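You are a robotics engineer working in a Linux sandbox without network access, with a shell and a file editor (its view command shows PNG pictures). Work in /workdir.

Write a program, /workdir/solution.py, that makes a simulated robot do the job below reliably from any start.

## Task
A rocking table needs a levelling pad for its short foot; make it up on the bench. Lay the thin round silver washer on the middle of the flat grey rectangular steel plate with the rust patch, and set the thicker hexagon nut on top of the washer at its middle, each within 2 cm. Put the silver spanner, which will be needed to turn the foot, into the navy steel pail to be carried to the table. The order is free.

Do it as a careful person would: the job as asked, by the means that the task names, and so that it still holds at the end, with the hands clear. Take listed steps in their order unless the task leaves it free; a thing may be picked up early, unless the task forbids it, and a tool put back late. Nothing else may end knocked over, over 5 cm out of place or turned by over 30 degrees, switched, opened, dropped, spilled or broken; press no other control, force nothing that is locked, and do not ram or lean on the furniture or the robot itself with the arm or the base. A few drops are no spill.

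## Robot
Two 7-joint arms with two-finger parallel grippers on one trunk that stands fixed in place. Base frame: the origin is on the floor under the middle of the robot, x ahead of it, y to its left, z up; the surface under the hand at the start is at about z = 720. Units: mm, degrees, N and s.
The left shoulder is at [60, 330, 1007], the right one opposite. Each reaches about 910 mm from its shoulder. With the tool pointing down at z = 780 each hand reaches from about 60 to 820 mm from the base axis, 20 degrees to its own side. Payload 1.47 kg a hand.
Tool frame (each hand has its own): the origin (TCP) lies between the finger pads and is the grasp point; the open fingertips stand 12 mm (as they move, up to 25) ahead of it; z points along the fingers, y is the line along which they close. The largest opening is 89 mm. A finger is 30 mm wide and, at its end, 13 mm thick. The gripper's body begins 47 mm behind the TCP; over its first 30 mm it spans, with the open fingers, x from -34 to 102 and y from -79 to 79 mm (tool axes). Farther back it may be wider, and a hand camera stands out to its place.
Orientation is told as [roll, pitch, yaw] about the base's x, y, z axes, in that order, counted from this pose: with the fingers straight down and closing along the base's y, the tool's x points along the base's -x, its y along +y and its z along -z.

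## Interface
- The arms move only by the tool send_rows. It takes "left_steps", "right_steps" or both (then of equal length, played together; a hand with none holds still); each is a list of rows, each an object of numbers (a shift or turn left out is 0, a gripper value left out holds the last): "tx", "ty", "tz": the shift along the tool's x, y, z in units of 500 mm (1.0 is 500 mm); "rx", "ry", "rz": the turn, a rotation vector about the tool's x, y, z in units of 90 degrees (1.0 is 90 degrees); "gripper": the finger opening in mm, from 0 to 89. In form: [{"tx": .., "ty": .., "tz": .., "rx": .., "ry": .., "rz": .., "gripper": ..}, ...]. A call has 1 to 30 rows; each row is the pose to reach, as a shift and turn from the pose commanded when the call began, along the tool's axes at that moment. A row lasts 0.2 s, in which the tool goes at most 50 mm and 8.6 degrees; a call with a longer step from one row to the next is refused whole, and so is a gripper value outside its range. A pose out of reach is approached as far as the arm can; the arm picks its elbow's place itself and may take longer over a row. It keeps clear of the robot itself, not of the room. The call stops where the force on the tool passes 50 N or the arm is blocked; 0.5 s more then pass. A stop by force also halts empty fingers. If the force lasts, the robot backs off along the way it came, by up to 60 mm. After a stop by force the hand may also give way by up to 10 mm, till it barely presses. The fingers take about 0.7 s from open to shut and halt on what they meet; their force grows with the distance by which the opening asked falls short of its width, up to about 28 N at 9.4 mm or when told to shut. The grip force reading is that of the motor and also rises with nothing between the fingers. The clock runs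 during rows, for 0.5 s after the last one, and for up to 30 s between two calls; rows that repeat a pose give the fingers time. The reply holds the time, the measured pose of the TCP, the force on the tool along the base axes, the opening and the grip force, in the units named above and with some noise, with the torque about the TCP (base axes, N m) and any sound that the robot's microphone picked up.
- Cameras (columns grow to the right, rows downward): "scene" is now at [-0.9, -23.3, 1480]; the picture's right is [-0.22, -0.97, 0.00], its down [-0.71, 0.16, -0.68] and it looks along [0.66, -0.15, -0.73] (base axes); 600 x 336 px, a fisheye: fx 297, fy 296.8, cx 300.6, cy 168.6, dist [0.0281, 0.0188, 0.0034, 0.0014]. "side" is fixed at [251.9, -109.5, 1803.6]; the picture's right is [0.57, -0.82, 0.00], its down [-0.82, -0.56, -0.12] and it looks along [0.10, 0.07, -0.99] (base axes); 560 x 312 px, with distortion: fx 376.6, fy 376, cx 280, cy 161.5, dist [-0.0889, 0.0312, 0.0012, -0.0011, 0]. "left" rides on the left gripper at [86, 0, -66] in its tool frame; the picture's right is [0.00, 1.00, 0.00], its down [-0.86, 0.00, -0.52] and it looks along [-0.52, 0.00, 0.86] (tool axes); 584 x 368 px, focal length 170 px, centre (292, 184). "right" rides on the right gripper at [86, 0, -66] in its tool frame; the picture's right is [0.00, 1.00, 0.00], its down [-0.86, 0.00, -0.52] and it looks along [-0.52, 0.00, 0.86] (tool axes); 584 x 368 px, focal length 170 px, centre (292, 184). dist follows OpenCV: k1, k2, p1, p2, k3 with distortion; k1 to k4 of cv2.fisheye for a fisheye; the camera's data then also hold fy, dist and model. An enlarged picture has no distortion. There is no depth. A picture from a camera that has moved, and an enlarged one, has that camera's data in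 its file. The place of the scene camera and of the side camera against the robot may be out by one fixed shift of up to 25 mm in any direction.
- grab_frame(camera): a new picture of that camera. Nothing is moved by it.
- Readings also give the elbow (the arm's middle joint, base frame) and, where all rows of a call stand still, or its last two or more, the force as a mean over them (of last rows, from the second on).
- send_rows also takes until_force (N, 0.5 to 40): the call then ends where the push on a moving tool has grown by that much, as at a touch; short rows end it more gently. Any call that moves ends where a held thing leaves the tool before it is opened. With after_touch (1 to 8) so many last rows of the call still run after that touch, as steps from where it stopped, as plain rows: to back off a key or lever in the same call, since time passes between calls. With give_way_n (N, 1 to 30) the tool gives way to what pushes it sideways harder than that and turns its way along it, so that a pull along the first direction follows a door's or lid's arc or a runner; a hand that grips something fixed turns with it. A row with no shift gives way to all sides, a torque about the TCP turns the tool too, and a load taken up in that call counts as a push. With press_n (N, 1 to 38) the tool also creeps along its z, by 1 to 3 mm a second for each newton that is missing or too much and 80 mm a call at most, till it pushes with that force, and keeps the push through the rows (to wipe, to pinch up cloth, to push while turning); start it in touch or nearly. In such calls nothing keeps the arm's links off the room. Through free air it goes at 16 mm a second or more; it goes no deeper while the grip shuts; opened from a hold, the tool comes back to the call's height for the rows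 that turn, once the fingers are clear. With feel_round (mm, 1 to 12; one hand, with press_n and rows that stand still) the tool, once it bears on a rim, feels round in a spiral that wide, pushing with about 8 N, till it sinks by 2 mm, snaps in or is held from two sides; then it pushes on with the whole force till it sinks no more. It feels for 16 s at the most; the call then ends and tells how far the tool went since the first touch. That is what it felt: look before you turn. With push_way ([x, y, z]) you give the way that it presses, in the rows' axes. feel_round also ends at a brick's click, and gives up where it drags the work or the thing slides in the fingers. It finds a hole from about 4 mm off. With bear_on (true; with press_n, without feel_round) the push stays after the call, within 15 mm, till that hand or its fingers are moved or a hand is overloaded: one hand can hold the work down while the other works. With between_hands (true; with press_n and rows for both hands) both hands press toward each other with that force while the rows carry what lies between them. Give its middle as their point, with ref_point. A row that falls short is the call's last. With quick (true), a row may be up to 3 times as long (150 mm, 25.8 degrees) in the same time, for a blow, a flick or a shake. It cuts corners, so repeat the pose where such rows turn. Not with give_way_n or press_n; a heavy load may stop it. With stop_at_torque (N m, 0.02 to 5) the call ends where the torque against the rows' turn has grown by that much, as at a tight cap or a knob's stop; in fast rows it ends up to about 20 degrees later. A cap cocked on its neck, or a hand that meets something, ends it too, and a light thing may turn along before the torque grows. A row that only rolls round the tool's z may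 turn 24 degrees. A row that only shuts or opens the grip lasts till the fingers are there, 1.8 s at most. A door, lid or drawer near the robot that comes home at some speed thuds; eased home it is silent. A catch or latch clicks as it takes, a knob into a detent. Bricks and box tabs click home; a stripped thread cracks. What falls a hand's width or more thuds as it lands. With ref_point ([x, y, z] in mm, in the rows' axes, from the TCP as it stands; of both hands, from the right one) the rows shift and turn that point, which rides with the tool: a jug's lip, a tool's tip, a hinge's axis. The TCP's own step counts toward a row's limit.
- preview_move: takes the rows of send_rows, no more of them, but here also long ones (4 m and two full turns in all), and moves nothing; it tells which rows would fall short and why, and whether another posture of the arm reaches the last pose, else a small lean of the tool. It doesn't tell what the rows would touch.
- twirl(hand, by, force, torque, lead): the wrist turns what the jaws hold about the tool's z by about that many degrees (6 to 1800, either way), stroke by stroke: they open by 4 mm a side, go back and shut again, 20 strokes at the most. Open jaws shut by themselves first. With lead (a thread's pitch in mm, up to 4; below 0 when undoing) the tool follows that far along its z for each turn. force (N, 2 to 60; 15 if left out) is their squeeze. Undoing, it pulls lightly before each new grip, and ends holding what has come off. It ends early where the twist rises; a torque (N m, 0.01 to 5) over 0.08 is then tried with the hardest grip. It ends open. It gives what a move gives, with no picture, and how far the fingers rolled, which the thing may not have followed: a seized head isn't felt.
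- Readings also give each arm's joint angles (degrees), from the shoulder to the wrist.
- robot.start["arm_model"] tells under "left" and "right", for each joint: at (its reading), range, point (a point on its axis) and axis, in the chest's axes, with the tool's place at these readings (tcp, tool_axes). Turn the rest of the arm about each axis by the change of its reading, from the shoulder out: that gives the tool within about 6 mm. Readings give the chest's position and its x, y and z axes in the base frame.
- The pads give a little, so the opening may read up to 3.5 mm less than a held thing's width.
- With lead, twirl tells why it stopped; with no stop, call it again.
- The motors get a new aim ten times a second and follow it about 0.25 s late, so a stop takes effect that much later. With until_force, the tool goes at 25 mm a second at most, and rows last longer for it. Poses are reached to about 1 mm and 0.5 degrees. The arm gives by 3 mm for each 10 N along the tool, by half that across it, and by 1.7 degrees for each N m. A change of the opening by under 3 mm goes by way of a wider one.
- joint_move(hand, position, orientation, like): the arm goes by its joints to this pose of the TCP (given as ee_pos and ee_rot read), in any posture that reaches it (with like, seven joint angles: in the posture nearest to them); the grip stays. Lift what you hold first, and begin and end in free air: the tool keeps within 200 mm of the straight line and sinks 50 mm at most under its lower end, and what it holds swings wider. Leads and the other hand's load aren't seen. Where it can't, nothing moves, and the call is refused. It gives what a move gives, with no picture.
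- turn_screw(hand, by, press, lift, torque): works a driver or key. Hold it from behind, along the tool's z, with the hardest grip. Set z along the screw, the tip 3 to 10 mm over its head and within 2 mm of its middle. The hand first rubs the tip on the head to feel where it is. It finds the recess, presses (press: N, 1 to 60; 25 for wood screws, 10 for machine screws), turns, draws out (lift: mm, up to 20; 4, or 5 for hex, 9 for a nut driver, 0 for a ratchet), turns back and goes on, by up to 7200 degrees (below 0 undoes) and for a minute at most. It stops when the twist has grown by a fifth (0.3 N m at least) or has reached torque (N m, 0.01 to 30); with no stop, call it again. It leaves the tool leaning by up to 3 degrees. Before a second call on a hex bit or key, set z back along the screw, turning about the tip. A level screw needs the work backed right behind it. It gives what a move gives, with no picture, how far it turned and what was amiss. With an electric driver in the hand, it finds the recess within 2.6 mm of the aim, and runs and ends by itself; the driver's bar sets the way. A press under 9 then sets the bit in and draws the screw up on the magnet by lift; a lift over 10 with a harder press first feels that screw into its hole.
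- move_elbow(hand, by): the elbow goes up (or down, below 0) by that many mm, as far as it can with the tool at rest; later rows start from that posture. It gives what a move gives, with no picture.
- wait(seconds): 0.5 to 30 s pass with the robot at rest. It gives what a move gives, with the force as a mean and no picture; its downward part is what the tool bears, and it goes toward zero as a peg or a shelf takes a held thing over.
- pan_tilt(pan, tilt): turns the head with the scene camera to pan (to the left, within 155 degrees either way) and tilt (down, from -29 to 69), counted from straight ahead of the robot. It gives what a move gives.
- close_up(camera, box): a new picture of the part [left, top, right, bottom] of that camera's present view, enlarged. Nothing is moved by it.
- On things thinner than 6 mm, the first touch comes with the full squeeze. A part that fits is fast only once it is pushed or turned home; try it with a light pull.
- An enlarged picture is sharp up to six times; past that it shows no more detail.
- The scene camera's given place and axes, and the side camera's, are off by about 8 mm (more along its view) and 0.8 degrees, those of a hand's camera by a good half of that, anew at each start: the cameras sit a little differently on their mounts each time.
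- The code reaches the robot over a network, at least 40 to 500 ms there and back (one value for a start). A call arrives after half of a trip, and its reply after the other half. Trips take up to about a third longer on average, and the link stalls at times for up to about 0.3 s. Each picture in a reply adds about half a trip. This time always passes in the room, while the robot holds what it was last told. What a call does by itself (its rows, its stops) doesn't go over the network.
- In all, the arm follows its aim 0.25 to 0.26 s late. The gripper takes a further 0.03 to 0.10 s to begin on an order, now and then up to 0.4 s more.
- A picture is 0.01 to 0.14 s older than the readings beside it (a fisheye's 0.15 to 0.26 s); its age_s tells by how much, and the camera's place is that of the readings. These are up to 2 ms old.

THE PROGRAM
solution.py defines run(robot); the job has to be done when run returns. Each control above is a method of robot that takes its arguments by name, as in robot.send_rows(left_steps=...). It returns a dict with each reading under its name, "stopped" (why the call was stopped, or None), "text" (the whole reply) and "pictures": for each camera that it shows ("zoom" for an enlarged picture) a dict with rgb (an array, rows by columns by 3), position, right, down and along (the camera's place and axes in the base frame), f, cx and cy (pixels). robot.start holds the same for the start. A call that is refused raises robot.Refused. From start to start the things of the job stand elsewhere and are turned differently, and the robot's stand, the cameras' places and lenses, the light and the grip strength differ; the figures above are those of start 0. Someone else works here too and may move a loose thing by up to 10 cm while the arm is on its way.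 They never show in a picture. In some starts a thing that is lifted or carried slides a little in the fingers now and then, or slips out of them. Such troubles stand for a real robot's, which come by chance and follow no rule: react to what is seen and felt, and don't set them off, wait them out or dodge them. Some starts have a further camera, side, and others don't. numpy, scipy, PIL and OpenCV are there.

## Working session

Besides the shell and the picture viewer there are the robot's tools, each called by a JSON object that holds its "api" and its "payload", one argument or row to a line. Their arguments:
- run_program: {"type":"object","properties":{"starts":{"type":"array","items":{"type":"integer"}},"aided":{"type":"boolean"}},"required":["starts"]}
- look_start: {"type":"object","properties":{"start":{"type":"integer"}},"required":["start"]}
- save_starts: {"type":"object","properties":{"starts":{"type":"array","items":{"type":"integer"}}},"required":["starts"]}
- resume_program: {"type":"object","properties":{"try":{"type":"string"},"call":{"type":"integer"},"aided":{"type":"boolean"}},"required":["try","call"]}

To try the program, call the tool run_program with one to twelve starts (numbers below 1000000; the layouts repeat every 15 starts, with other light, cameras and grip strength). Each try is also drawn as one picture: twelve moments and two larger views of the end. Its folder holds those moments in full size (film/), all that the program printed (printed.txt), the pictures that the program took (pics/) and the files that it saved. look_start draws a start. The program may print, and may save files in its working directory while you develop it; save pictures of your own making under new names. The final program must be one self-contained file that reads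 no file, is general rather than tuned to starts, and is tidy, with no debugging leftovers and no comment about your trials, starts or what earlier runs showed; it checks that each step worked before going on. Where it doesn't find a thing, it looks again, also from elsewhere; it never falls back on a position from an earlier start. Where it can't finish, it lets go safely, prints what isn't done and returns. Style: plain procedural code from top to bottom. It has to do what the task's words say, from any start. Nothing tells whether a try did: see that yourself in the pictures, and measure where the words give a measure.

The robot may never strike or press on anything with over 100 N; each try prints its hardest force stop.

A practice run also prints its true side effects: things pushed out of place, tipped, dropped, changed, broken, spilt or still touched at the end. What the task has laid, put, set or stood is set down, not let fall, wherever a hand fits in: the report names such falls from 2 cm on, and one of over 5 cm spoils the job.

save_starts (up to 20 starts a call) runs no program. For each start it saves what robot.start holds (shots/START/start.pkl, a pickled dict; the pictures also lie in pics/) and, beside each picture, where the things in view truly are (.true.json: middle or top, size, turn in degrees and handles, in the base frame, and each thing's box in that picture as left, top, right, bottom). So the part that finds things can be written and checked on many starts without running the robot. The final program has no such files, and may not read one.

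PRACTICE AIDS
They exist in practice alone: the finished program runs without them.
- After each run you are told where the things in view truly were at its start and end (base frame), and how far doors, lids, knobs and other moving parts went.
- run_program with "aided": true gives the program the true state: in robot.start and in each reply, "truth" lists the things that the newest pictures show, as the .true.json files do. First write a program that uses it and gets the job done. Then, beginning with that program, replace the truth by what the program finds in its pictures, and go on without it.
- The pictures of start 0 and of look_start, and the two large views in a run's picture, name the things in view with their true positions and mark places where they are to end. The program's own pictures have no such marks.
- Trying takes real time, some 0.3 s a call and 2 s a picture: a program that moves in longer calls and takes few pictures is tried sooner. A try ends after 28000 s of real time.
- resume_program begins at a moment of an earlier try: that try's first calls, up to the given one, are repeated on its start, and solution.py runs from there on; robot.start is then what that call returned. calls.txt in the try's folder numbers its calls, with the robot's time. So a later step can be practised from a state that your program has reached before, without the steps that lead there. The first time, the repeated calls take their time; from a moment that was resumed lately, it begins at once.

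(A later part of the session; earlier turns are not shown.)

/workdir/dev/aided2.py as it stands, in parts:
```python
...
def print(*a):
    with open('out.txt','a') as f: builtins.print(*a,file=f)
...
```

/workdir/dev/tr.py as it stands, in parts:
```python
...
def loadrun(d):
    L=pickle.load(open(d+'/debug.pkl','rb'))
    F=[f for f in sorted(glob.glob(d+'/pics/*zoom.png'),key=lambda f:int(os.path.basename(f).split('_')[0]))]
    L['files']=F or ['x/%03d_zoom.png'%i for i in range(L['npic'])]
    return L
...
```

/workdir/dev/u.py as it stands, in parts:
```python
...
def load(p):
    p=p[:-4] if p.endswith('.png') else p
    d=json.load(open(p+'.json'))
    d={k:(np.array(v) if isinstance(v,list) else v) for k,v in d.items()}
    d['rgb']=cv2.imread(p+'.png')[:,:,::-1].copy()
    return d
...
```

{"api": "run_program", "payload": {
  "starts": [100,101,102,103,104,105,106,107,108,109,110,111]
}}

```text
start 100: the program ran to its end; ended at 249 s after 167 calls; force stops 0; side effects: none; picture: runs/027_start100/film.png
truly, at the start (base frame, mm): washer middle [425.0, 214.0, 721.0], turned -136.0 degrees; steel hanger plate middle [559.0, 117.0, 722.0], turned 74.0 degrees; nut middle [390.0, 188.0, 724.0], turned 35.0 degrees; spanner middle [327.0, -167.0, 724.0], turned 157.0 degrees; navy steel pail middle [680.0, -208.0, 795.0], turned -101.0 degrees
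truly, at the end (base frame, mm): washer middle [558.0, 117.0, 726.0], turned -136.0 degrees; steel hanger plate middle [559.0, 117.0, 722.0], turned 74.0 degrees; nut middle [559.0, 117.0, 732.0], turned 36.0 degrees; spanner middle [681.0, -209.0, 728.0], turned 12.0 degrees; navy steel pail middle [680.0, -208.0, 795.0], turned -101.0 degrees
The washer is 1 mm off the plate's middle, the nut 1 mm off the washer's.
The spanner is in the pail.
The pad is made up.

start 101: the program ran to its end; ended at 223 s after 137 calls; force stops 0; side effects: none; picture: runs/027_start101/film.png
truly, at the start (base frame, mm): washer middle [264.0, 133.0, 721.0], turned 104.0 degrees; steel hanger plate middle [418.0, 63.0, 722.0], turned -36.0 degrees; nut middle [225.0, 6.0, 724.0], turned 102.0 degrees; spanner middle [276.0, -291.0, 724.0], turned 93.0 degrees; navy steel pail middle [473.0, -181.0, 795.0], turned 83.0 degrees
truly, at the end (base frame, mm): washer middle [418.0, 63.0, 726.0], turned 102.0 degrees; steel hanger plate middle [418.0, 63.0, 722.0], turned -36.0 degrees; nut middle [418.0, 62.0, 732.0], turned 102.0 degrees; spanner middle [473.0, -180.0, 728.0], turned 21.0 degrees; navy steel pail middle [473.0, -181.0, 795.0], turned 83.0 degrees; chrome heat shield middle [625.0, 235.0, 728.0], turned -76.0 degrees
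The washer is 0 mm off the plate's middle, the nut 1 mm off the washer's.
The spanner is in the pail.
The pad is made up.

start 102: the program ran to its end; ended at 195 s after 124 calls; force stops 0; side effects: none; picture: runs/027_start102/film.png
truly, at the start (base frame, mm): washer middle [348.0, 286.0, 721.0], turned 132.0 degrees; steel hanger plate middle [479.0, 117.0, 722.0], turned -179.0 degrees; nut middle [285.0, 132.0, 724.0], turned -87.0 degrees; spanner middle [298.0, -204.0, 724.0], turned 70.0 degrees; navy steel pail middle [511.0, -173.0, 795.0], turned -155.0 degrees
truly, at the end (base frame, mm): washer middle [478.0, 118.0, 726.0], turned 131.0 degrees; steel hanger plate middle [479.0, 117.0, 722.0], turned -179.0 degrees; nut middle [479.0, 118.0, 732.0], turned -86.0 degrees; spanner middle [511.0, -173.0, 728.0], turned 20.0 degrees; navy steel pail middle [511.0, -173.0, 795.0], turned -155.0 degrees; chrome heat shield middle [625.0, 235.0, 728.0], turned -76.0 degrees
The washer is 1 mm off the plate's middle, the nut 1 mm off the washer's.
The spanner is in the pail.
The pad is made up.

start 103: the program ran to its end; ended at 237 s after 134 calls; force stops 0; side effects: none; picture: runs/027_start103/film.png
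truly, at the start (base frame, mm): washer middle [326.0, 254.0, 721.0], turned -126.0 degrees; steel hanger plate middle [415.0, 203.0, 722.0], turned 101.0 degrees; nut middle [263.0, 72.0, 724.0], turned 10.0 degrees; spanner middle [325.0, -40.0, 724.0], turned 108.0 degrees; navy steel pail middle [623.0, -205.0, 795.0], turned -7.0 degrees
truly, at the end (base frame, mm): washer middle [415.0, 203.0, 726.0], turned -126.0 degrees; steel hanger plate middle [415.0, 203.0, 722.0], turned 101.0 degrees; nut middle [416.0, 203.0, 732.0], turned 9.0 degrees; spanner middle [622.0, -204.0, 728.0], turned 13.0 degrees; navy steel pail middle [623.0, -205.0, 795.0], turned -7.0 degrees; chrome heat shield middle [625.0, 235.0, 728.0], turned -76.0 degrees
The washer is 0 mm off the plate's middle, the nut 1 mm off the washer's.
The spanner is in the pail.
The pad is made up.

start 104: the program ran to its end; ended at 302 s after 178 calls; force stops 0; side effects: none; picture: runs/027_start104/film.png
truly, at the start (base frame, mm): washer middle [324.0, 125.0, 721.0], turned -83.0 degrees; steel hanger plate middle [468.0, 63.0, 722.0], turned 85.0 degrees; nut middle [271.0, 47.0, 724.0], turned -64.0 degrees; spanner middle [291.0, -168.0, 724.0], turned 137.0 degrees; navy steel pail middle [521.0, -148.0, 795.0], turned -43.0 degrees; exhaust paint lid middle [625.0, 105.0, 722.0], turned -90.0 degrees
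truly, at the end (base frame, mm): washer middle [467.0, 63.0, 726.0], turned -78.0 degrees; steel hanger plate middle [468.0, 63.0, 722.0], turned 85.0 degrees; nut middle [467.0, 63.0, 732.0], turned -34.0 degrees; spanner middle [521.0, -147.0, 728.0], turned 22.0 degrees; navy steel pail middle [521.0, -148.0, 795.0], turned -43.0 degrees; chrome heat shield middle [625.0, 235.0, 728.0], turned -76.0 degrees
At 192 s: the washer slipped out.
At 224 s: the left hand stopped in row 3 (left hand): the held thing left the tool; the commanded pose is now the measured one.
The washer is 1 mm off the plate's middle, the nut 0 mm off the washer's.
The spanner is in the pail.
The pad is made up.

start 105: the program ran to its end; ended at 217 s after 124 calls; force stops 0; side effects: none; picture: runs/027_start105/film.png
truly, at the start (base frame, mm): washer middle [351.0, 204.0, 721.0], turned 10.0 degrees; steel hanger plate middle [388.0, 15.0, 722.0], turned -35.0 degrees; nut middle [278.0, 15.0, 724.0], turned 176.0 degrees; spanner middle [302.0, -127.0, 724.0], turned 8.0 degrees; navy steel pail middle [620.0, -181.0, 795.0], turned -7.0 degrees
truly, at the end (base frame, mm): washer middle [388.0, 15.0, 726.0], turned 10.0 degrees; steel hanger plate middle [388.0, 15.0, 722.0], turned -35.0 degrees; nut middle [388.0, 13.0, 732.0], turned 176.0 degrees; spanner middle [620.0, -181.0, 728.0], turned 16.0 degrees; navy steel pail middle [620.0, -181.0, 795.0], turned -7.0 degrees
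The washer is 0 mm off the plate's middle, the nut 1 mm off the washer's.
The spanner is in the pail.
The pad is made up.

start 106: the program ran to its end; ended at 266 s after 158 calls; force stops 0; side effects: none; picture: runs/027_start106/film.png
truly, at the start (base frame, mm): washer middle [399.0, 180.0, 721.0], turned -7.0 degrees; steel hanger plate middle [475.0, 127.0, 722.0], turned -118.0 degrees; nut middle [339.0, -17.0, 724.0], turned 22.0 degrees; spanner middle [385.0, -204.0, 724.0], turned -79.0 degrees; navy steel pail middle [659.0, -185.0, 795.0], turned -72.0 degrees
truly, at the end (base frame, mm): washer middle [474.0, 126.0, 726.0], turned -8.0 degrees; steel hanger plate middle [475.0, 127.0, 722.0], turned -118.0 degrees; nut middle [474.0, 127.0, 732.0], turned 22.0 degrees; spanner middle [658.0, -184.0, 728.0], turned 14.0 degrees; navy steel pail middle [659.0, -185.0, 795.0], turned -72.0 degrees
The washer is 1 mm off the plate's middle, the nut 1 mm off the washer's.
The spanner is in the pail.
The pad is made up.

start 107: the program ran to its end; ended at 222 s after 137 calls; force stops 0; side effects: none; picture: runs/027_start107/film.png
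truly, at the start (base frame, mm): washer middle [401.0, 227.0, 721.0], turned 73.0 degrees; steel hanger plate middle [479.0, 123.0, 722.0], turned 176.0 degrees; nut middle [368.0, 63.0, 724.0], turned 15.0 degrees; spanner middle [328.0, -261.0, 724.0], turned -11.0 degrees; navy steel pail middle [433.0, -81.0, 795.0], turned -165.0 degrees
truly, at the end (base frame, mm): washer middle [480.0, 123.0, 726.0], turned 75.0 degrees; steel hanger plate middle [479.0, 123.0, 722.0], turned 176.0 degrees; nut middle [481.0, 124.0, 732.0], turned -45.0 degrees; spanner middle [432.0, -81.0, 728.0], turned 34.0 degrees; navy steel pail middle [433.0, -81.0, 795.0], turned -165.0 degrees; chrome heat shield middle [625.0, 235.0, 728.0], turned -76.0 degrees
The washer is 1 mm off the plate's middle, the nut 1 mm off the washer's.
The spanner is in the pail.
The pad is made up.

start 108: the program ran to its end; ended at 247 s after 142 calls; force stops 0; side effects: none; picture: runs/027_start108/film.png
truly, at the start (base frame, mm): washer middle [370.0, 352.0, 721.0], turned -54.0 degrees; steel hanger plate middle [437.0, 166.0, 722.0], turned -70.0 degrees; nut middle [322.0, 180.0, 724.0], turned -14.0 degrees; spanner middle [268.0, -28.0, 724.0], turned 137.0 degrees; navy steel pail middle [467.0, -165.0, 795.0], turned 2.0 degrees; chrome heat shield middle [625.0, 285.0, 728.0], turned -76.0 degrees
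truly, at the end (base frame, mm): washer middle [438.0, 164.0, 726.0], turned -42.0 degrees; steel hanger plate middle [437.0, 166.0, 722.0], turned -70.0 degrees; nut middle [441.0, 164.0, 732.0], turned -14.0 degrees; spanner middle [468.0, -162.0, 728.0], turned 23.0 degrees; navy steel pail middle [467.0, -165.0, 795.0], turned 2.0 degrees; chrome heat shield middle [625.0, 285.0, 728.0], turned -76.0 degrees
The washer is 2 mm off the plate's middle, the nut 3 mm off the washer's.
The spanner is in the pail.
The pad is made up.

start 109: the program ran to its end; ended at 240 s after 147 calls; force stops 0; side effects: none; picture: runs/027_start109/film.png
truly, at the start (base frame, mm): washer middle [435.0, 169.0, 721.0], turned 175.0 degrees; steel hanger plate middle [539.0, 84.0, 722.0], turned 21.0 degrees; nut middle [336.0, 71.0, 724.0], turned 77.0 degrees; spanner middle [384.0, -310.0, 724.0], turned -99.0 degrees; navy steel pail middle [545.0, -163.0, 795.0], turned 80.0 degrees
truly, at the end (base frame, mm): washer middle [539.0, 83.0, 726.0], turned 179.0 degrees; steel hanger plate middle [539.0, 84.0, 722.0], turned 21.0 degrees; nut middle [539.0, 82.0, 732.0], turned 78.0 degrees; spanner middle [543.0, -163.0, 728.0], turned 20.0 degrees; navy steel pail middle [544.0, -164.0, 795.0], turned 80.0 degrees
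At 166 s: the left hand stopped in row 5 (left hand): the held thing left the tool; the commanded pose is now the measured one.
The washer is 1 mm off the plate's middle, the nut 1 mm off the washer's.
The spanner is in the pail.
The pad is made up.

start 110: the program ran to its end; ended at 233 s after 124 calls; force stops 0; side effects: none; picture: runs/027_start110/film.png
truly, at the start (base frame, mm): washer middle [412.0, 233.0, 721.0], turned 16.0 degrees; steel hanger plate middle [466.0, 84.0, 722.0], turned -19.0 degrees; nut middle [306.0, 116.0, 724.0], turned -172.0 degrees; spanner middle [355.0, -145.0, 724.0], turned -56.0 degrees; navy steel pail middle [602.0, -156.0, 795.0], turned -20.0 degrees
truly, at the end (base frame, mm): washer middle [466.0, 84.0, 726.0], turned 16.0 degrees; steel hanger plate middle [466.0, 84.0, 722.0], turned -19.0 degrees; nut middle [467.0, 83.0, 732.0], turned -172.0 degrees; spanner middle [601.0, -155.0, 728.0], turned 19.0 degrees; navy steel pail middle [602.0, -156.0, 795.0], turned -20.0 degrees
The washer is 1 mm off the plate's middle, the nut 1 mm off the washer's.
The spanner is in the pail.
The pad is made up.

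start 111: the program ran to its end; ended at 214 s after 125 calls; force stops 0; side effects: none; picture: runs/027_start111/film.png
truly, at the start (base frame, mm): washer middle [356.0, 198.0, 721.0], turned 72.0 degrees; steel hanger plate middle [410.0, 126.0, 722.0], turned 6.0 degrees; nut middle [306.0, 32.0, 724.0], turned 53.0 degrees; spanner middle [305.0, -196.0, 724.0], turned 178.0 degrees; navy steel pail middle [602.0, -133.0, 795.0], turned -145.0 degrees
truly, at the end (base frame, mm): washer middle [410.0, 126.0, 726.0], turned 73.0 degrees; steel hanger plate middle [410.0, 126.0, 722.0], turned 6.0 degrees; nut middle [410.0, 125.0, 732.0], turned 54.0 degrees; spanner middle [602.0, -132.0, 728.0], turned 20.0 degrees; navy steel pail middle [602.0, -133.0, 795.0], turned -145.0 degrees; chrome heat shield middle [625.0, 285.0, 728.0], turned -76.0 degrees
The washer is 0 mm off the plate's middle, the nut 1 mm off the washer's.
The spanner is in the pail.
The pad is made up.
```

View /workdir/runs/027_start104/film.png

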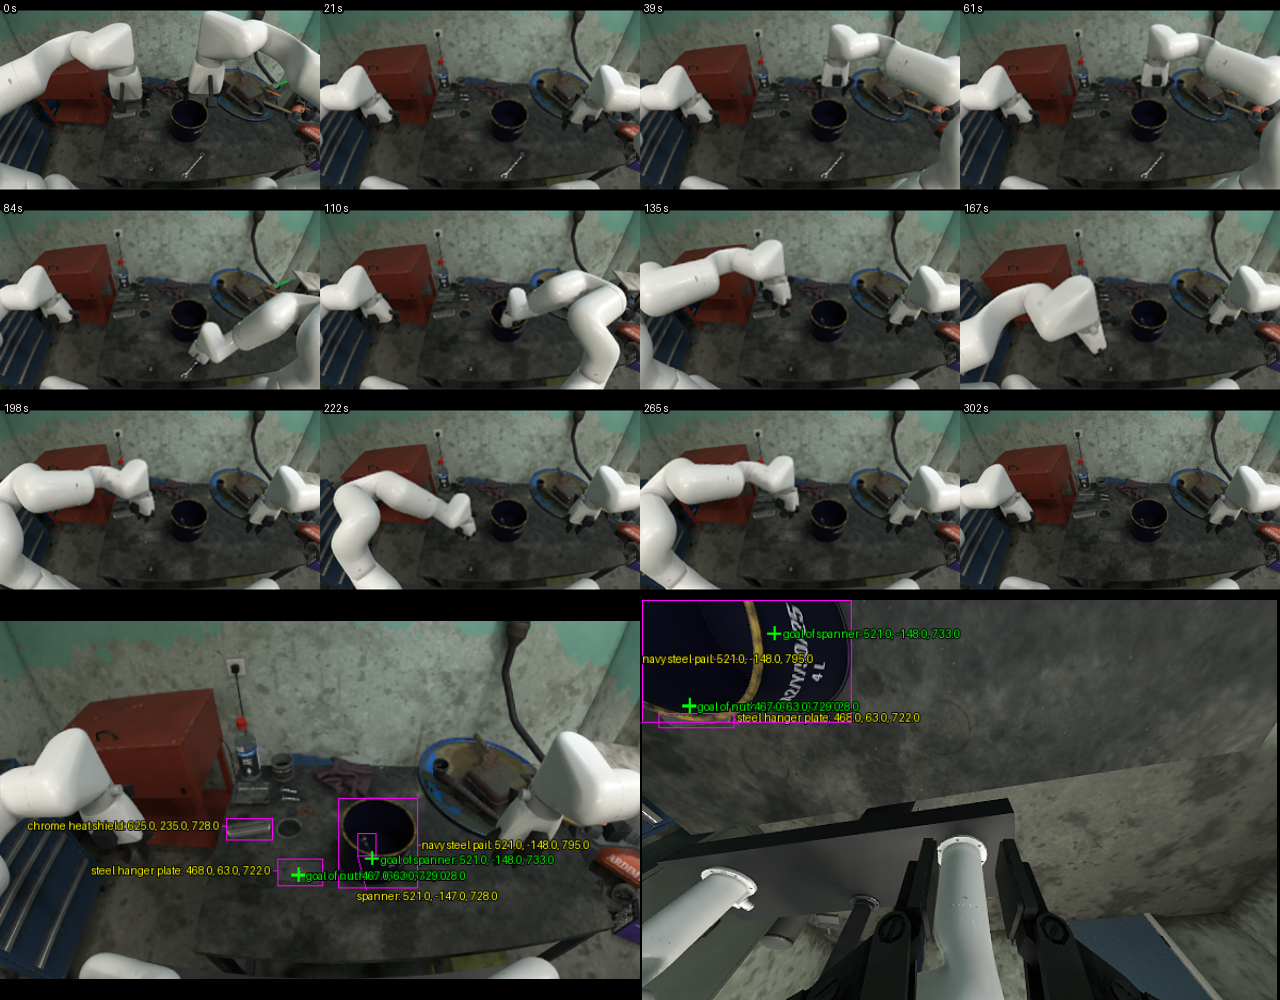

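{"api": "run_program", "payload": {
  "starts": [112,113,114,115,116,117,118,119,120,121,122,123]
}}

```text
start 112: the program ran to its end; ended at 392 s after 191 calls; force stops 0; side effects: none; picture: runs/028_start112/film.png
truly, at the start (base frame, mm): washer middle [334.0, 109.0, 721.0], turned 126.0 degrees; steel hanger plate middle [389.0, -17.0, 722.0], turned -97.0 degrees; nut middle [233.0, 56.0, 724.0], turned 122.0 degrees; spanner middle [298.0, -208.0, 724.0], turned 57.0 degrees; navy steel pail middle [616.0, -76.0, 795.0], turned 87.0 degrees
truly, at the end (base frame, mm): washer middle [390.0, -18.0, 726.0], turned 121.0 degrees; steel hanger plate middle [389.0, -17.0, 722.0], turned -97.0 degrees; nut middle [392.0, -17.0, 732.0], turned 122.0 degrees; spanner middle [617.0, -76.0, 728.0], turned 25.0 degrees; navy steel pail middle [616.0, -76.0, 795.0], turned 87.0 degrees; chrome heat shield middle [625.0, 235.0, 728.0], turned -76.0 degrees
At 131 s: the right hand stopped in row 4 (right hand): the held thing left the tool; the commanded pose is now the measured one.
At 171 s: the right hand stopped in row 13 (right hand): the held thing left the tool; the commanded pose is now the measured one.
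At 310 s: the left hand stopped in row 5 (left hand): the held thing left the tool; the commanded pose is now the measured one.
The washer is 2 mm off the plate's middle, the nut 2 mm off the washer's.
The spanner is in the pail.
The pad is made up.

start 113: the program ran to its end; ended at 294 s after 164 calls; force stops 0; side effects: none; picture: runs/028_start113/film.png
truly, at the start (base frame, mm): washer middle [397.0, 240.0, 721.0], turned -24.0 degrees; steel hanger plate middle [471.0, 35.0, 722.0], turned 50.0 degrees; nut middle [258.0, 90.0, 724.0], turned 105.0 degrees; spanner middle [296.0, -140.0, 724.0], turned 150.0 degrees; navy steel pail middle [644.0, -184.0, 795.0], turned -84.0 degrees
truly, at the end (base frame, mm): washer middle [471.0, 35.0, 726.0], turned -24.0 degrees; steel hanger plate middle [471.0, 35.0, 722.0], turned 50.0 degrees; nut middle [470.0, 35.0, 732.0], turned 106.0 degrees; spanner middle [644.0, -184.0, 728.0], turned 14.0 degrees; navy steel pail middle [644.0, -184.0, 795.0], turned -84.0 degrees; chrome heat shield middle [625.0, 235.0, 728.0], turned -76.0 degrees
At 242 s: the left hand stopped in row 9 (left hand): the held thing left the tool; the commanded pose is now the measured one.
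The washer is 0 mm off the plate's middle, the nut 1 mm off the washer's.
The spanner is in the pail.
The pad is made up.

start 114: the program ran to its end; ended at 258 s after 180 calls; force stops 0; side effects: none; picture: runs/028_start114/film.png
truly, at the start (base frame, mm): washer middle [376.0, 130.0, 721.0], turned -64.0 degrees; steel hanger plate middle [530.0, 105.0, 722.0], turned -115.0 degrees; nut middle [345.0, 59.0, 724.0], turned 111.0 degrees; spanner middle [418.0, -26.0, 724.0], turned 169.0 degrees; navy steel pail middle [694.0, -97.0, 795.0], turned -91.0 degrees
truly, at the end (base frame, mm): washer middle [529.0, 104.0, 726.0], turned -64.0 degrees; steel hanger plate middle [530.0, 105.0, 722.0], turned -115.0 degrees; nut middle [531.0, 104.0, 732.0], turned 107.0 degrees; spanner middle [694.0, -96.0, 728.0], turned 21.0 degrees; navy steel pail middle [694.0, -97.0, 795.0], turned -91.0 degrees
At 216 s: the left hand stopped in row 8 (left hand): the held thing left the tool; the commanded pose is now the measured one.
The washer is 1 mm off the plate's middle, the nut 2 mm off the washer's.
The spanner is in the pail.
The pad is made up.

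start 115: the program ran to its end; ended at 232 s after 155 calls; force stops 0; side effects: none; picture: runs/028_start115/film.png
truly, at the start (base frame, mm): washer middle [425.0, 214.0, 721.0], turned -136.0 degrees; steel hanger plate middle [559.0, 117.0, 722.0], turned 74.0 degrees; nut middle [390.0, 188.0, 724.0], turned 35.0 degrees; spanner middle [327.0, -167.0, 724.0], turned 157.0 degrees; navy steel pail middle [680.0, -208.0, 795.0], turned -101.0 degrees; chrome heat shield middle [675.0, 235.0, 728.0], turned -76.0 degrees
truly, at the end (base frame, mm): washer middle [559.0, 116.0, 726.0], turned -136.0 degrees; steel hanger plate middle [559.0, 117.0, 722.0], turned 74.0 degrees; nut middle [559.0, 114.0, 732.0], turned 35.0 degrees; spanner middle [681.0, -207.0, 728.0], turned 12.0 degrees; navy steel pail middle [680.0, -208.0, 795.0], turned -101.0 degrees
The washer is 1 mm off the plate's middle, the nut 2 mm off the washer's.
The spanner is in the pail.
The pad is made up.

start 116: the program ran to its end; ended at 1026 s after 477 calls; force stops 0; side effects: none; picture: runs/028_start116/film.png
truly, at the start (base frame, mm): washer middle [264.0, 133.0, 721.0], turned 104.0 degrees; steel hanger plate middle [418.0, 63.0, 722.0], turned -36.0 degrees; nut middle [225.0, 6.0, 724.0], turned 102.0 degrees; spanner middle [276.0, -291.0, 724.0], turned 93.0 degrees; navy steel pail middle [473.0, -181.0, 795.0], turned 83.0 degrees
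truly, at the end (base frame, mm): washer middle [419.0, 62.0, 726.0], turned 135.0 degrees; steel hanger plate middle [418.0, 63.0, 722.0], turned -36.0 degrees; nut middle [420.0, 60.0, 732.0], turned 102.0 degrees; spanner middle [276.0, -291.0, 724.0], turned 93.0 degrees; navy steel pail middle [473.0, -181.0, 795.0], turned 83.0 degrees; chrome heat shield middle [625.0, 235.0, 728.0], turned -76.0 degrees
At 164 s: the fingers do not get round the spanner.
At 267 s: the fingers do not get round the spanner.
At 366 s: the fingers do not get round the spanner.
At 468 s: the fingers do not get round the spanner.
At 570 s: the fingers do not get round the spanner.
At 669 s: the fingers do not get round the spanner.
At 774 s: the fingers do not get round the spanner.
At 876 s: the fingers do not get round the spanner.
The washer is 1 mm off the plate's middle, the nut 2 mm off the washer's.
Not done: the spanner is not in the pail.
The pad is made up.

start 117: the program ran to its end; ended at 248 s after 142 calls; force stops 0; side effects: none; picture: runs/028_start117/film.png
truly, at the start (base frame, mm): washer middle [348.0, 286.0, 721.0], turned 132.0 degrees; steel hanger plate middle [479.0, 117.0, 722.0], turned -179.0 degrees; nut middle [285.0, 132.0, 724.0], turned -87.0 degrees; spanner middle [298.0, -204.0, 724.0], turned 70.0 degrees; navy steel pail middle [511.0, -173.0, 795.0], turned -155.0 degrees
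truly, at the end (base frame, mm): washer middle [478.0, 118.0, 726.0], turned 125.0 degrees; steel hanger plate middle [479.0, 117.0, 722.0], turned -179.0 degrees; nut middle [479.0, 117.0, 732.0], turned -87.0 degrees; spanner middle [511.0, -173.0, 728.0], turned 20.0 degrees; navy steel pail middle [511.0, -173.0, 795.0], turned -155.0 degrees; chrome heat shield middle [625.0, 235.0, 728.0], turned -76.0 degrees
The washer is 1 mm off the plate's middle, the nut 1 mm off the washer's.
The spanner is in the pail.
The pad is made up.

start 118: the program ran to its end; ended at 217 s after 136 calls; force stops 0; side effects: none; picture: runs/028_start118/film.png
truly, at the start (base frame, mm): washer middle [326.0, 254.0, 721.0], turned -126.0 degrees; steel hanger plate middle [415.0, 203.0, 722.0], turned 101.0 degrees; nut middle [263.0, 72.0, 724.0], turned 10.0 degrees; spanner middle [325.0, -40.0, 724.0], turned 108.0 degrees; navy steel pail middle [623.0, -205.0, 795.0], turned -7.0 degrees; chrome heat shield middle [625.0, 235.0, 728.0], turned -76.0 degrees; exhaust paint lid middle [625.0, 105.0, 722.0], turned -90.0 degrees
truly, at the end (base frame, mm): washer middle [417.0, 202.0, 726.0], turned -117.0 degrees; steel hanger plate middle [415.0, 203.0, 722.0], turned 101.0 degrees; nut middle [417.0, 202.0, 732.0], turned 11.0 degrees; spanner middle [624.0, -202.0, 728.0], turned 13.0 degrees; navy steel pail middle [623.0, -205.0, 795.0], turned -7.0 degrees; chrome heat shield middle [625.0, 235.0, 728.0], turned -76.0 degrees
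The washer is 2 mm off the plate's middle, the nut 0 mm off the washer's.
The spanner is in the pail.
The pad is made up.

start 119: the program ran to its end; ended at 231 s after 124 calls; force stops 0; side effects: none; picture: runs/028_start119/film.png
truly, at the start (base frame, mm): washer middle [324.0, 125.0, 721.0], turned -83.0 degrees; steel hanger plate middle [468.0, 63.0, 722.0], turned 85.0 degrees; nut middle [271.0, 47.0, 724.0], turned -64.0 degrees; spanner middle [291.0, -168.0, 724.0], turned 137.0 degrees; navy steel pail middle [521.0, -148.0, 795.0], turned -43.0 degrees
truly, at the end (base frame, mm): washer middle [468.0, 64.0, 726.0], turned -73.0 degrees; steel hanger plate middle [468.0, 63.0, 722.0], turned 85.0 degrees; nut middle [468.0, 63.0, 732.0], turned -34.0 degrees; spanner middle [521.0, -147.0, 728.0], turned 22.0 degrees; navy steel pail middle [521.0, -148.0, 795.0], turned -43.0 degrees; chrome heat shield middle [625.0, 235.0, 728.0], turned -76.0 degrees
The washer is 1 mm off the plate's middle, the nut 1 mm off the washer's.
The spanner is in the pail.
The pad is made up.

start 120: the program ran to its end; ended at 218 s after 135 calls; force stops 0; side effects: none; picture: runs/028_start120/film.png
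truly, at the start (base frame, mm): washer middle [351.0, 204.0, 721.0], turned 10.0 degrees; steel hanger plate middle [388.0, 15.0, 722.0], turned -35.0 degrees; nut middle [278.0, 15.0, 724.0], turned 176.0 degrees; spanner middle [302.0, -127.0, 724.0], turned 8.0 degrees; navy steel pail middle [620.0, -181.0, 795.0], turned -7.0 degrees
truly, at the end (base frame, mm): washer middle [388.0, 15.0, 726.0], turned 10.0 degrees; steel hanger plate middle [388.0, 15.0, 722.0], turned -35.0 degrees; nut middle [389.0, 14.0, 732.0], turned 172.0 degrees; spanner middle [619.0, -179.0, 728.0], turned 16.0 degrees; navy steel pail middle [620.0, -181.0, 795.0], turned -7.0 degrees
The washer is 1 mm off the plate's middle, the nut 1 mm off the washer's.
The spanner is in the pail.
The pad is made up.

start 121: the program ran to its end; ended at 300 s after 169 calls; force stops 0; side effects: none; picture: runs/028_start121/film.png
truly, at the start (base frame, mm): washer middle [399.0, 180.0, 721.0], turned -7.0 degrees; steel hanger plate middle [475.0, 127.0, 722.0], turned -118.0 degrees; nut middle [339.0, -17.0, 724.0], turned 22.0 degrees; spanner middle [385.0, -204.0, 724.0], turned -79.0 degrees; navy steel pail middle [659.0, -185.0, 795.0], turned -72.0 degrees
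truly, at the end (base frame, mm): washer middle [476.0, 125.0, 726.0], turned -7.0 degrees; steel hanger plate middle [475.0, 127.0, 722.0], turned -118.0 degrees; nut middle [477.0, 125.0, 732.0], turned 22.0 degrees; spanner middle [658.0, -184.0, 728.0], turned 14.0 degrees; navy steel pail middle [659.0, -185.0, 795.0], turned -72.0 degrees
The washer is 2 mm off the plate's middle, the nut 2 mm off the washer's.
The spanner is in the pail.
The pad is made up.

start 122: the program ran to its end; ended at 263 s after 142 calls; force stops 0; side effects: none; picture: runs/028_start122/film.png
truly, at the start (base frame, mm): washer middle [401.0, 227.0, 721.0], turned 73.0 degrees; steel hanger plate middle [479.0, 123.0, 722.0], turned 176.0 degrees; nut middle [368.0, 63.0, 724.0], turned 15.0 degrees; spanner middle [328.0, -261.0, 724.0], turned -11.0 degrees; navy steel pail middle [433.0, -81.0, 795.0], turned -165.0 degrees
truly, at the end (base frame, mm): washer middle [478.0, 123.0, 726.0], turned 74.0 degrees; steel hanger plate middle [479.0, 123.0, 722.0], turned 176.0 degrees; nut middle [478.0, 123.0, 732.0], turned -44.0 degrees; spanner middle [433.0, -80.0, 728.0], turned 34.0 degrees; navy steel pail middle [433.0, -81.0, 795.0], turned -165.0 degrees; chrome heat shield middle [625.0, 235.0, 728.0], turned -76.0 degrees
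The washer is 1 mm off the plate's middle, the nut 0 mm off the washer's.
The spanner is in the pail.
The pad is made up.

start 123: the program ran to its end; ended at 388 s after 176 calls; force stops 0; side effects: none; picture: runs/028_start123/film.png
truly, at the start (base frame, mm): washer middle [370.0, 352.0, 721.0], turned -54.0 degrees; steel hanger plate middle [437.0, 166.0, 722.0], turned -70.0 degrees; nut middle [322.0, 180.0, 724.0], turned -14.0 degrees; spanner middle [268.0, -28.0, 724.0], turned 137.0 degrees; navy steel pail middle [467.0, -165.0, 795.0], turned 2.0 degrees
truly, at the end (base frame, mm): washer middle [437.0, 166.0, 726.0], turned -53.0 degrees; steel hanger plate middle [437.0, 166.0, 722.0], turned -70.0 degrees; nut middle [439.0, 167.0, 732.0], turned -14.0 degrees; spanner middle [467.0, -164.0, 728.0], turned 23.0 degrees; navy steel pail middle [467.0, -165.0, 795.0], turned 2.0 degrees; chrome heat shield middle [625.0, 285.0, 728.0], turned -76.0 degrees
At 181 s: the spanner slipped out on lifting.
The washer is 0 mm off the plate's middle, the nut 2 mm off the washer's.
The spanner is in the pail.
The pad is made up.
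```

```bash
cd /workdir/runs/028_start116 && ls; ls pics | head -90 | tr '\n' ' '; echo; sed -n 1,80p calls.txt | cut -c1-200
```

```text
calls.txt
film
film.png
pics
printed.txt
solution.py
000_left.json 000_left.png 000_right.json 000_right.png 000_scene.json 000_scene.png 000_side.json 000_side.png 005_zoom.json 005_zoom.png 008_zoom.json 008_zoom.png 010_zoom.json 010_zoom.png 016_zoom.json 016_zoom.png 019_zoom.json 019_zoom.png 021_zoom.json 021_zoom.png 024_zoom.json 024_zoom.png 025_zoom.json 025_zoom.png 027_zoom.json 027_zoom.png 029_zoom.json 029_zoom.png 030_zoom.json 030_zoom.png 033_zoom.json 033_zoom.png 034_zoom.json 034_zoom.png 036_zoom.json 036_zoom.png 037_zoom.json 037_zoom.png 040_zoom.json 040_zoom.png 042_zoom.json 042_zoom.png 045_zoom.json 045_zoom.png 049_zoom.json 049_zoom.png 053_zoom.json 053_zoom.png 056_zoom.json 056_zoom.png 060_zoom.json 060_zoom.png 064_zoom.json 064_zoom.png 066_zoom.json 066_zoom.png 070_zoom.json 070_zoom.png 074_zoom.json 074_zoom.png 076_zoom.json 076_zoom.png 080_zoom.json 080_zoom.png 084_zoom.json 084_zoom.png 086_zoom.json 086_zoom.png 090_zoom.json 090_zoom.png 095_zoom.json 095_zoom.png 096_zoom.json 096_zoom.png 098_zoom.json 098_zoom.png 101_zoom.json 101_zoom.png 104_zoom.json 104_zoom.png 108_zoom.json 108_zoom.png 110_zoom.json 110_zoom.png 114_zoom.json 114_zoom.png 117_zoom.json 117_zoom.png 120_zoom.json 120_zoom.png 
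1 5.1 s send_rows
2 6.7 s send_rows
3 8.7 s send_rows
4 9.0 s close_up
5 12.1 s send_rows
6 12.4 s close_up
7 15.9 s send_rows
8 16.2 s close_up
9 21.8 s send_rows
10 27.0 s send_rows
11 28.8 s send_rows
12 29.1 s close_up
13 32.2 s send_rows
14 32.5 s close_up
15 35.8 s send_rows
16 36.1 s close_up
17 40.3 s send_rows
18 40.6 s close_up
19 41.2 s close_up
20 42.8 s send_rows
21 43.0 s close_up
22 44.2 s send_rows
23 44.5 s close_up
24 45.0 s close_up
25 48.2 s send_rows
26 48.5 s close_up
27 61.7 s close_up
28 63.7 s close_up
29 65.8 s close_up
30 70.0 s send_rows
31 70.3 s close_up
32 73.6 s send_rows
33 73.9 s close_up
34 79.0 s send_rows
35 79.2 s close_up
36 83.6 s send_rows
37 86.0 s send_rows
38 86.2 s close_up
39 89.5 s send_rows
40 92.7 s send_rows
41 93.0 s close_up
42 98.2 s send_rows
43 98.5 s close_up
44 103.0 s send_rows
45 105.3 s send_rows
46 105.6 s close_up
47 109.1 s send_rows
48 112.3 s send_rows
49 112.5 s close_up
50 117.7 s send_rows
51 118.0 s close_up
52 122.5 s send_rows
53 124.8 s send_rows
54 125.1 s close_up
55 128.5 s send_rows
56 131.7 s send_rows
57 131.9 s close_up
58 136.8 s send_rows
59 137.1 s close_up
60 141.7 s send_rows
61 144.1 s send_rows
62 144.3 s close_up
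63 147.7 s send_rows
64 150.9 s send_rows
65 151.2 s close_up
66 156.5 s send_rows
67 156.7 s close_up
68 161.2 s send_rows
69 163.5 s send_rows
70 163.8 s close_up
71 167.1 s send_rows
72 170.7 s send_rows
73 173.7 s send_rows
74 174.0 s close_up
75 174.4 s close_up
76 179.5 s send_rows
77 179.7 s close_up
78 184.5 s send_rows
79 184.8 s close_up
80 188.9 s send_rows
```

```bash
cd /workdir/runs/028_start116 && python3 - <<'E'
from PIL import Image,ImageDraw
ns=['042','045','049','053','056','060']
ims=[Image.open(f'pics/{n}_zoom.png').convert('RGB') for n in ns]
w,h=ims[0].size;print(w,h)
W=Image.new('RGB',(w*2,h*3))
for i,(n,im) in enumerate(zip(ns,ims)):
    ImageDraw.Draw(im).text((3,3),n,fill='yellow');W.paste(im,(w*(i%2),h*(i//2)))
W.thumbnail((1400,1400));W.save('/tmp/s116.png')
E
cat pics/049_zoom.json
```

```text
584 368
{"position": [275.1, -237.4, 811.4], "right": [0.9991, 0.0439, 0.0039], "down": [0.0356, -0.8532, 0.5204], "along": [0.0261, -0.5198, -0.8539], "f": 223.5, "cx": 286.1, "cy": 242.6, "age_s": 0.05}
```

View /tmp/s116.png

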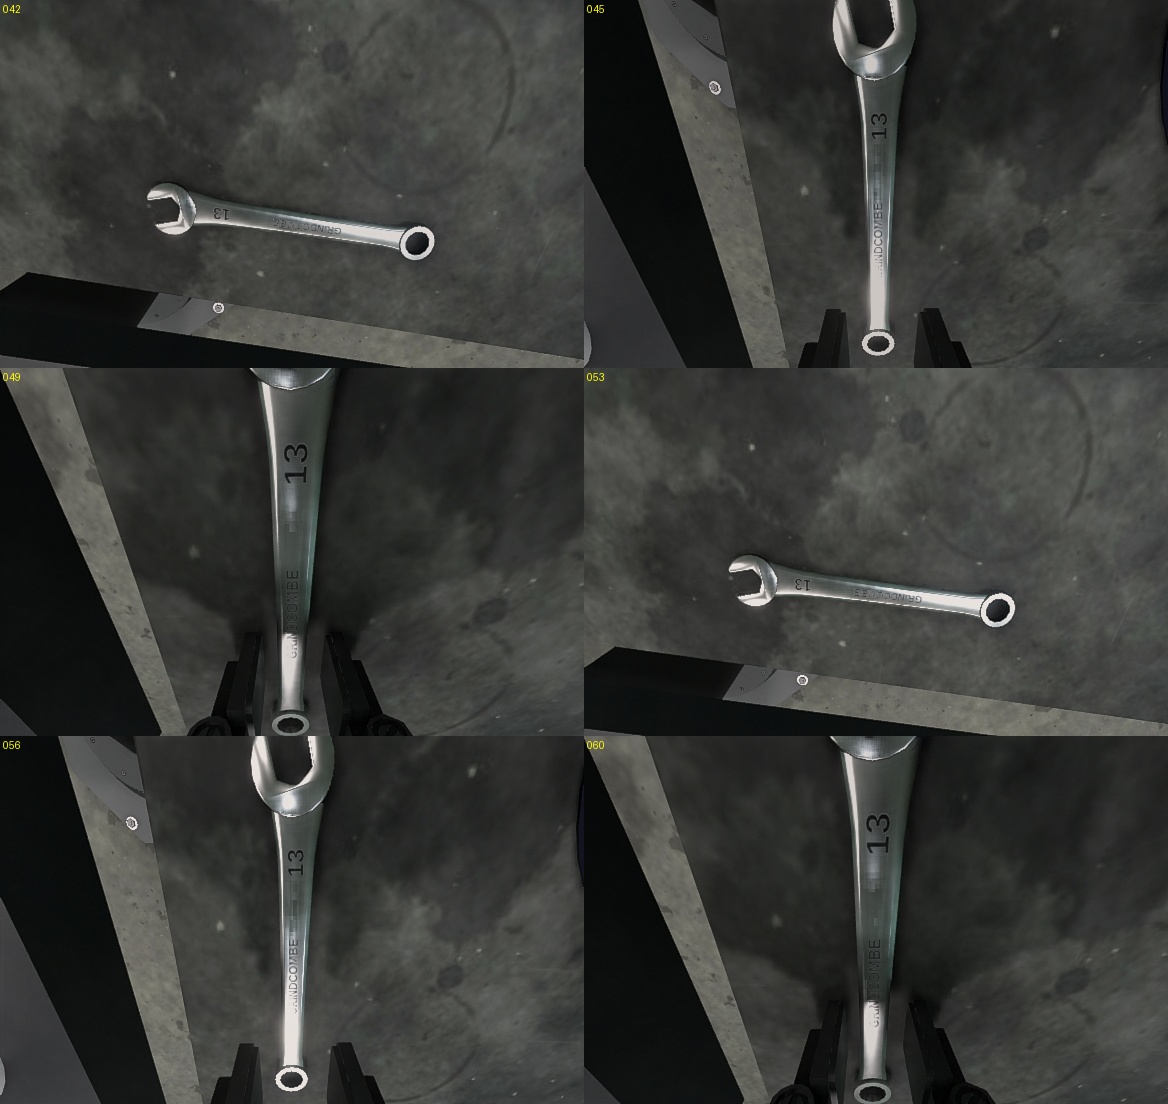

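```bash
cd /workdir && cat > dev/q10.py <<'E'
import sys,glob,json;sys.path.insert(0,'dev')
from tr import *
import main as S
for d in sorted(sum([glob.glob(a) for a in sys.argv[1:]],[])):
    L=loadrun(d)
    f=json.load(open(d+'/pics/000_right.json'))['f']
    print(d[5:],f,np.round(L['mounts'][-1][0],1),' '.join(f"{m['stack'][2][:5]}:{m['result'][0]:.2f}" for m in L['matches'] if m['name']=='held spanner'))
E
python3 dev/q10.py 'runs/014_*' 'runs/016_*' 'runs/026_*'; for d in runs/027_* runs/028_*; do python3 -c "
import json;print('$d'[5:],json.load(open('$d/pics/000_right.json'))['f'],json.load(open('$d/pics/000_left.json'))['f'],end='; ')"; done
```

```text
027_start100 169.5 169.5; 027_start101 169.5 169.5; 027_start102 169.5 169.5; 027_start103 169.5 169.5; 027_start104 169.5 169.5; 027_start105 169.5 169.5; 027_start106 169.5 169.5; 027_start107 169.5 169.5; 027_start108 169.5 169.5; 027_start109 169.5 169.5; 027_start110 169.5 169.5; 027_start111 169.5 169.5; 028_start112 169.5 169.5; 028_start113 169.5 169.5; 028_start114 169.5 169.5; 028_start115 169.5 169.5; 028_start116 169.5 169.5; 028_start117 169.5 169.5; 028_start118 169.5 169.5; 028_start119 169.5 169.5; 028_start120 169.5 169.5; 028_start121 169.5 169.5; 028_start122 169.5 169.5; 028_start123 169.5 169.5; Traceback (most recent call last):
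  File "/workdir/dev/q10.py", line 6, in <module>
    f=json.load(open(d+'/pics/000_right.json'))['f']
                ~~~~^^^^^^^^^^^^^^^^^^^^^^^^^^
FileNotFoundError: [Errno 2] No such file or directory: 'runs/014_start20/pics/000_right.json'
```

```bash
cd /workdir && ls runs/026_start47/ runs/026_start47/pics | head -12; ls -d runs/*/pics | wc -l;  ls -d runs/*/pics | awk -F'[/_]' '{print $2}' | uniq -c; sed -i "/f=json.load/d; s/d\[5:\],f,/d[5:],/" dev/q10.py; python3 dev/q10.py 'runs/014_*' 'runs/016_*' 'runs/026_*'
```

```text
runs/026_start47/:
calls.txt
debug.pkl
film
film.png
pics
printed.txt
solution.py

runs/026_start47/pics:
000_left.json
000_left.png
110
     12 015
      6 016
     12 017
      9 018
     10 020
      1 021
      1 022
      1 023
     12 024
     10 025
     12 026
     12 027
     12 028
014_start20 [ 3.   3.9 12.  -0.  -0.3  0. ] reach:0.67 measu:0.60 reach:0.70 measu:0.56 measu:0.61
014_start21 [-4.4  2.3 -0.8  0.2  0.  -0.1] reach:0.90 measu:0.79 measu:0.88
014_start22 [-1.4  2.3  0.7  0.2 -0.2 -0.2] reach:0.84 reach:0.83 reach:0.85 measu:0.70 measu:0.69
014_start23 [  1.9   2.8 -10.6   0.2   0.4  -0.1] reach:0.85 measu:0.61 measu:0.87
014_start24 [ 0.8 -0.4  6.6 -0.1 -0.1 -0.4] reach:0.85 measu:0.68 measu:0.84
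014_start25 [ -4.    5.9 -11.7  -0.3  -0.3   0.2] reach:0.83 measu:0.64 measu:0.88
014_start26 [ 2.2  2.  -6.5  0.6 -0.2 -0.1] reach:0.87 measu:0.75 measu:0.86
014_start27 [ 0.7  3.3  4.1 -0.1 -0.1 -0.1] reach:0.89 measu:0.79 measu:0.85
014_start28 [-1.   2.8  6.4  0.3  0.5  0.1] reach:0.74 measu:0.65 measu:0.77
014_start29 [ 2.2 -1.1  1.8  0.1  0.2 -0.3] reach:0.05 reach:0.87 measu:0.66 measu:0.87
014_start30 [ 3.2 -1.   1.5  0.2  0.  -0.5] reach:0.05 reach:0.92 measu:0.83 measu:0.90
014_start31 [-0.  -1.1 -0.4 -0.4 -0.1 -0. ] reach:0.89 measu:0.82 measu:0.88
016_start32 [ 0.8  2.2 -2.2 -0.4  0.5 -0. ] reach:0.05 reach:0.85 measu:0.76 measu:0.50
016_start33 [ 0.8 -2.3  8.  -0.3 -0.1  0.3] reach:0.86 measu:0.82 measu:0.90
016_start34 [-0.1 -0.  -3.5 -0.4  0.5  0.1] reach:0.89 measu:0.87 measu:0.91
016_start35 [-1.2  2.4  5.6  0.1 -0.2 -0.5] reach:0.91 measu:0.89 measu:0.90
016_start36 [-0.6  3.1  5.9 -0.6  0.1 -0.1] reach:0.82 measu:0.81 measu:0.80
016_start37 [-1.9 -1.3 -1.6  0.4 -0.  -0.4] reach:0.86 reach:0.88 measu:0.80 measu:0.86
026_start39 [-2.9 -1.5 -2.4 -0.2 -0.2  0.1] reach:0.79 reach:0.31 reach:0.80 measu:0.71 measu:0.88
026_start41 [ 2.  -1.3 11.9 -0.   0.5 -0.5] reach:0.85 measu:0.79 measu:0.81
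026_start42 [-4.3 -1.8 -4.9  0.1  0.2  0.5] reach:0.87 measu:0.84 reach:0.88 reach:0.88 measu:0.80 measu:0.74
026_start44 [-0.6 -1.9 -4.6  0.1 -0.1 -0.2] reach:0.87 measu:0.82 measu:0.89
026_start47 [ 3.6 -1.8  5.6 -0.4 -0.1 -0.5] reach:0.18 reach:0.69 measu:0.62 measu:0.70 measu:0.79
026_start48 [ 1.8  0.5 -6.3 -0.3  0.6  0.1] reach:0.85 measu:0.79 measu:0.89
026_start49 [ 0.3  0.9 -8.  -0.  -0.1  0.1] reach:0.88 measu:0.85 measu:0.90
026_start51 [-2.8  3.6 -0.4  0.3  0.2  0.3] reach:0.89 measu:0.83 measu:0.86
026_start52 [ 4.2  5.5 -1.5  0.6  0.   0.2] reach:0.08 reach:0.90 measu:0.86 measu:0.90
026_start56 [-0.7 -0.6 -8.   0.   0.3 -0.2] reach:0.85 measu:0.79 measu:0.81
026_start62 [ 0.2  2.4 -3.4  0.3  0.2  0. ] reach:0.86 measu:0.77 measu:0.91
026_start77 [ 0.   3.5 -6.   0.5 -0.5  0.5] reach:0.85 measu:0.78 measu:0.90
```

```bash
cd /workdir && python3 - <<'E'
import sys,glob;sys.path.insert(0,'dev')
from tr import *
from PIL import Image,ImageDraw
ims=[]
for d in ['runs/026_start41','runs/026_start47','runs/016_start32']:
    L=loadrun(d)
    ms=[m for m in L['matches'] if m['name']=='held spanner' and m['result'][0]>0.4]
    for m in ms[:3]:
        im=Image.open(L['files'][m['npic']-1]).convert('RGB').crop((150,0,434,368));ImageDraw.Draw(im).text((3,3),f"{d[5:]} {m['stack'][2]} {m['result'][0]:.2f}",fill='yellow');ims.append(im)
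W=Image.new('RGB',(284*5,368*2))
for i,im in enumerate(ims): W.paste(im,(284*(i%5),368*(i//5)))
W.save('/tmp/h.png')
E
```

```text
(no output)
```

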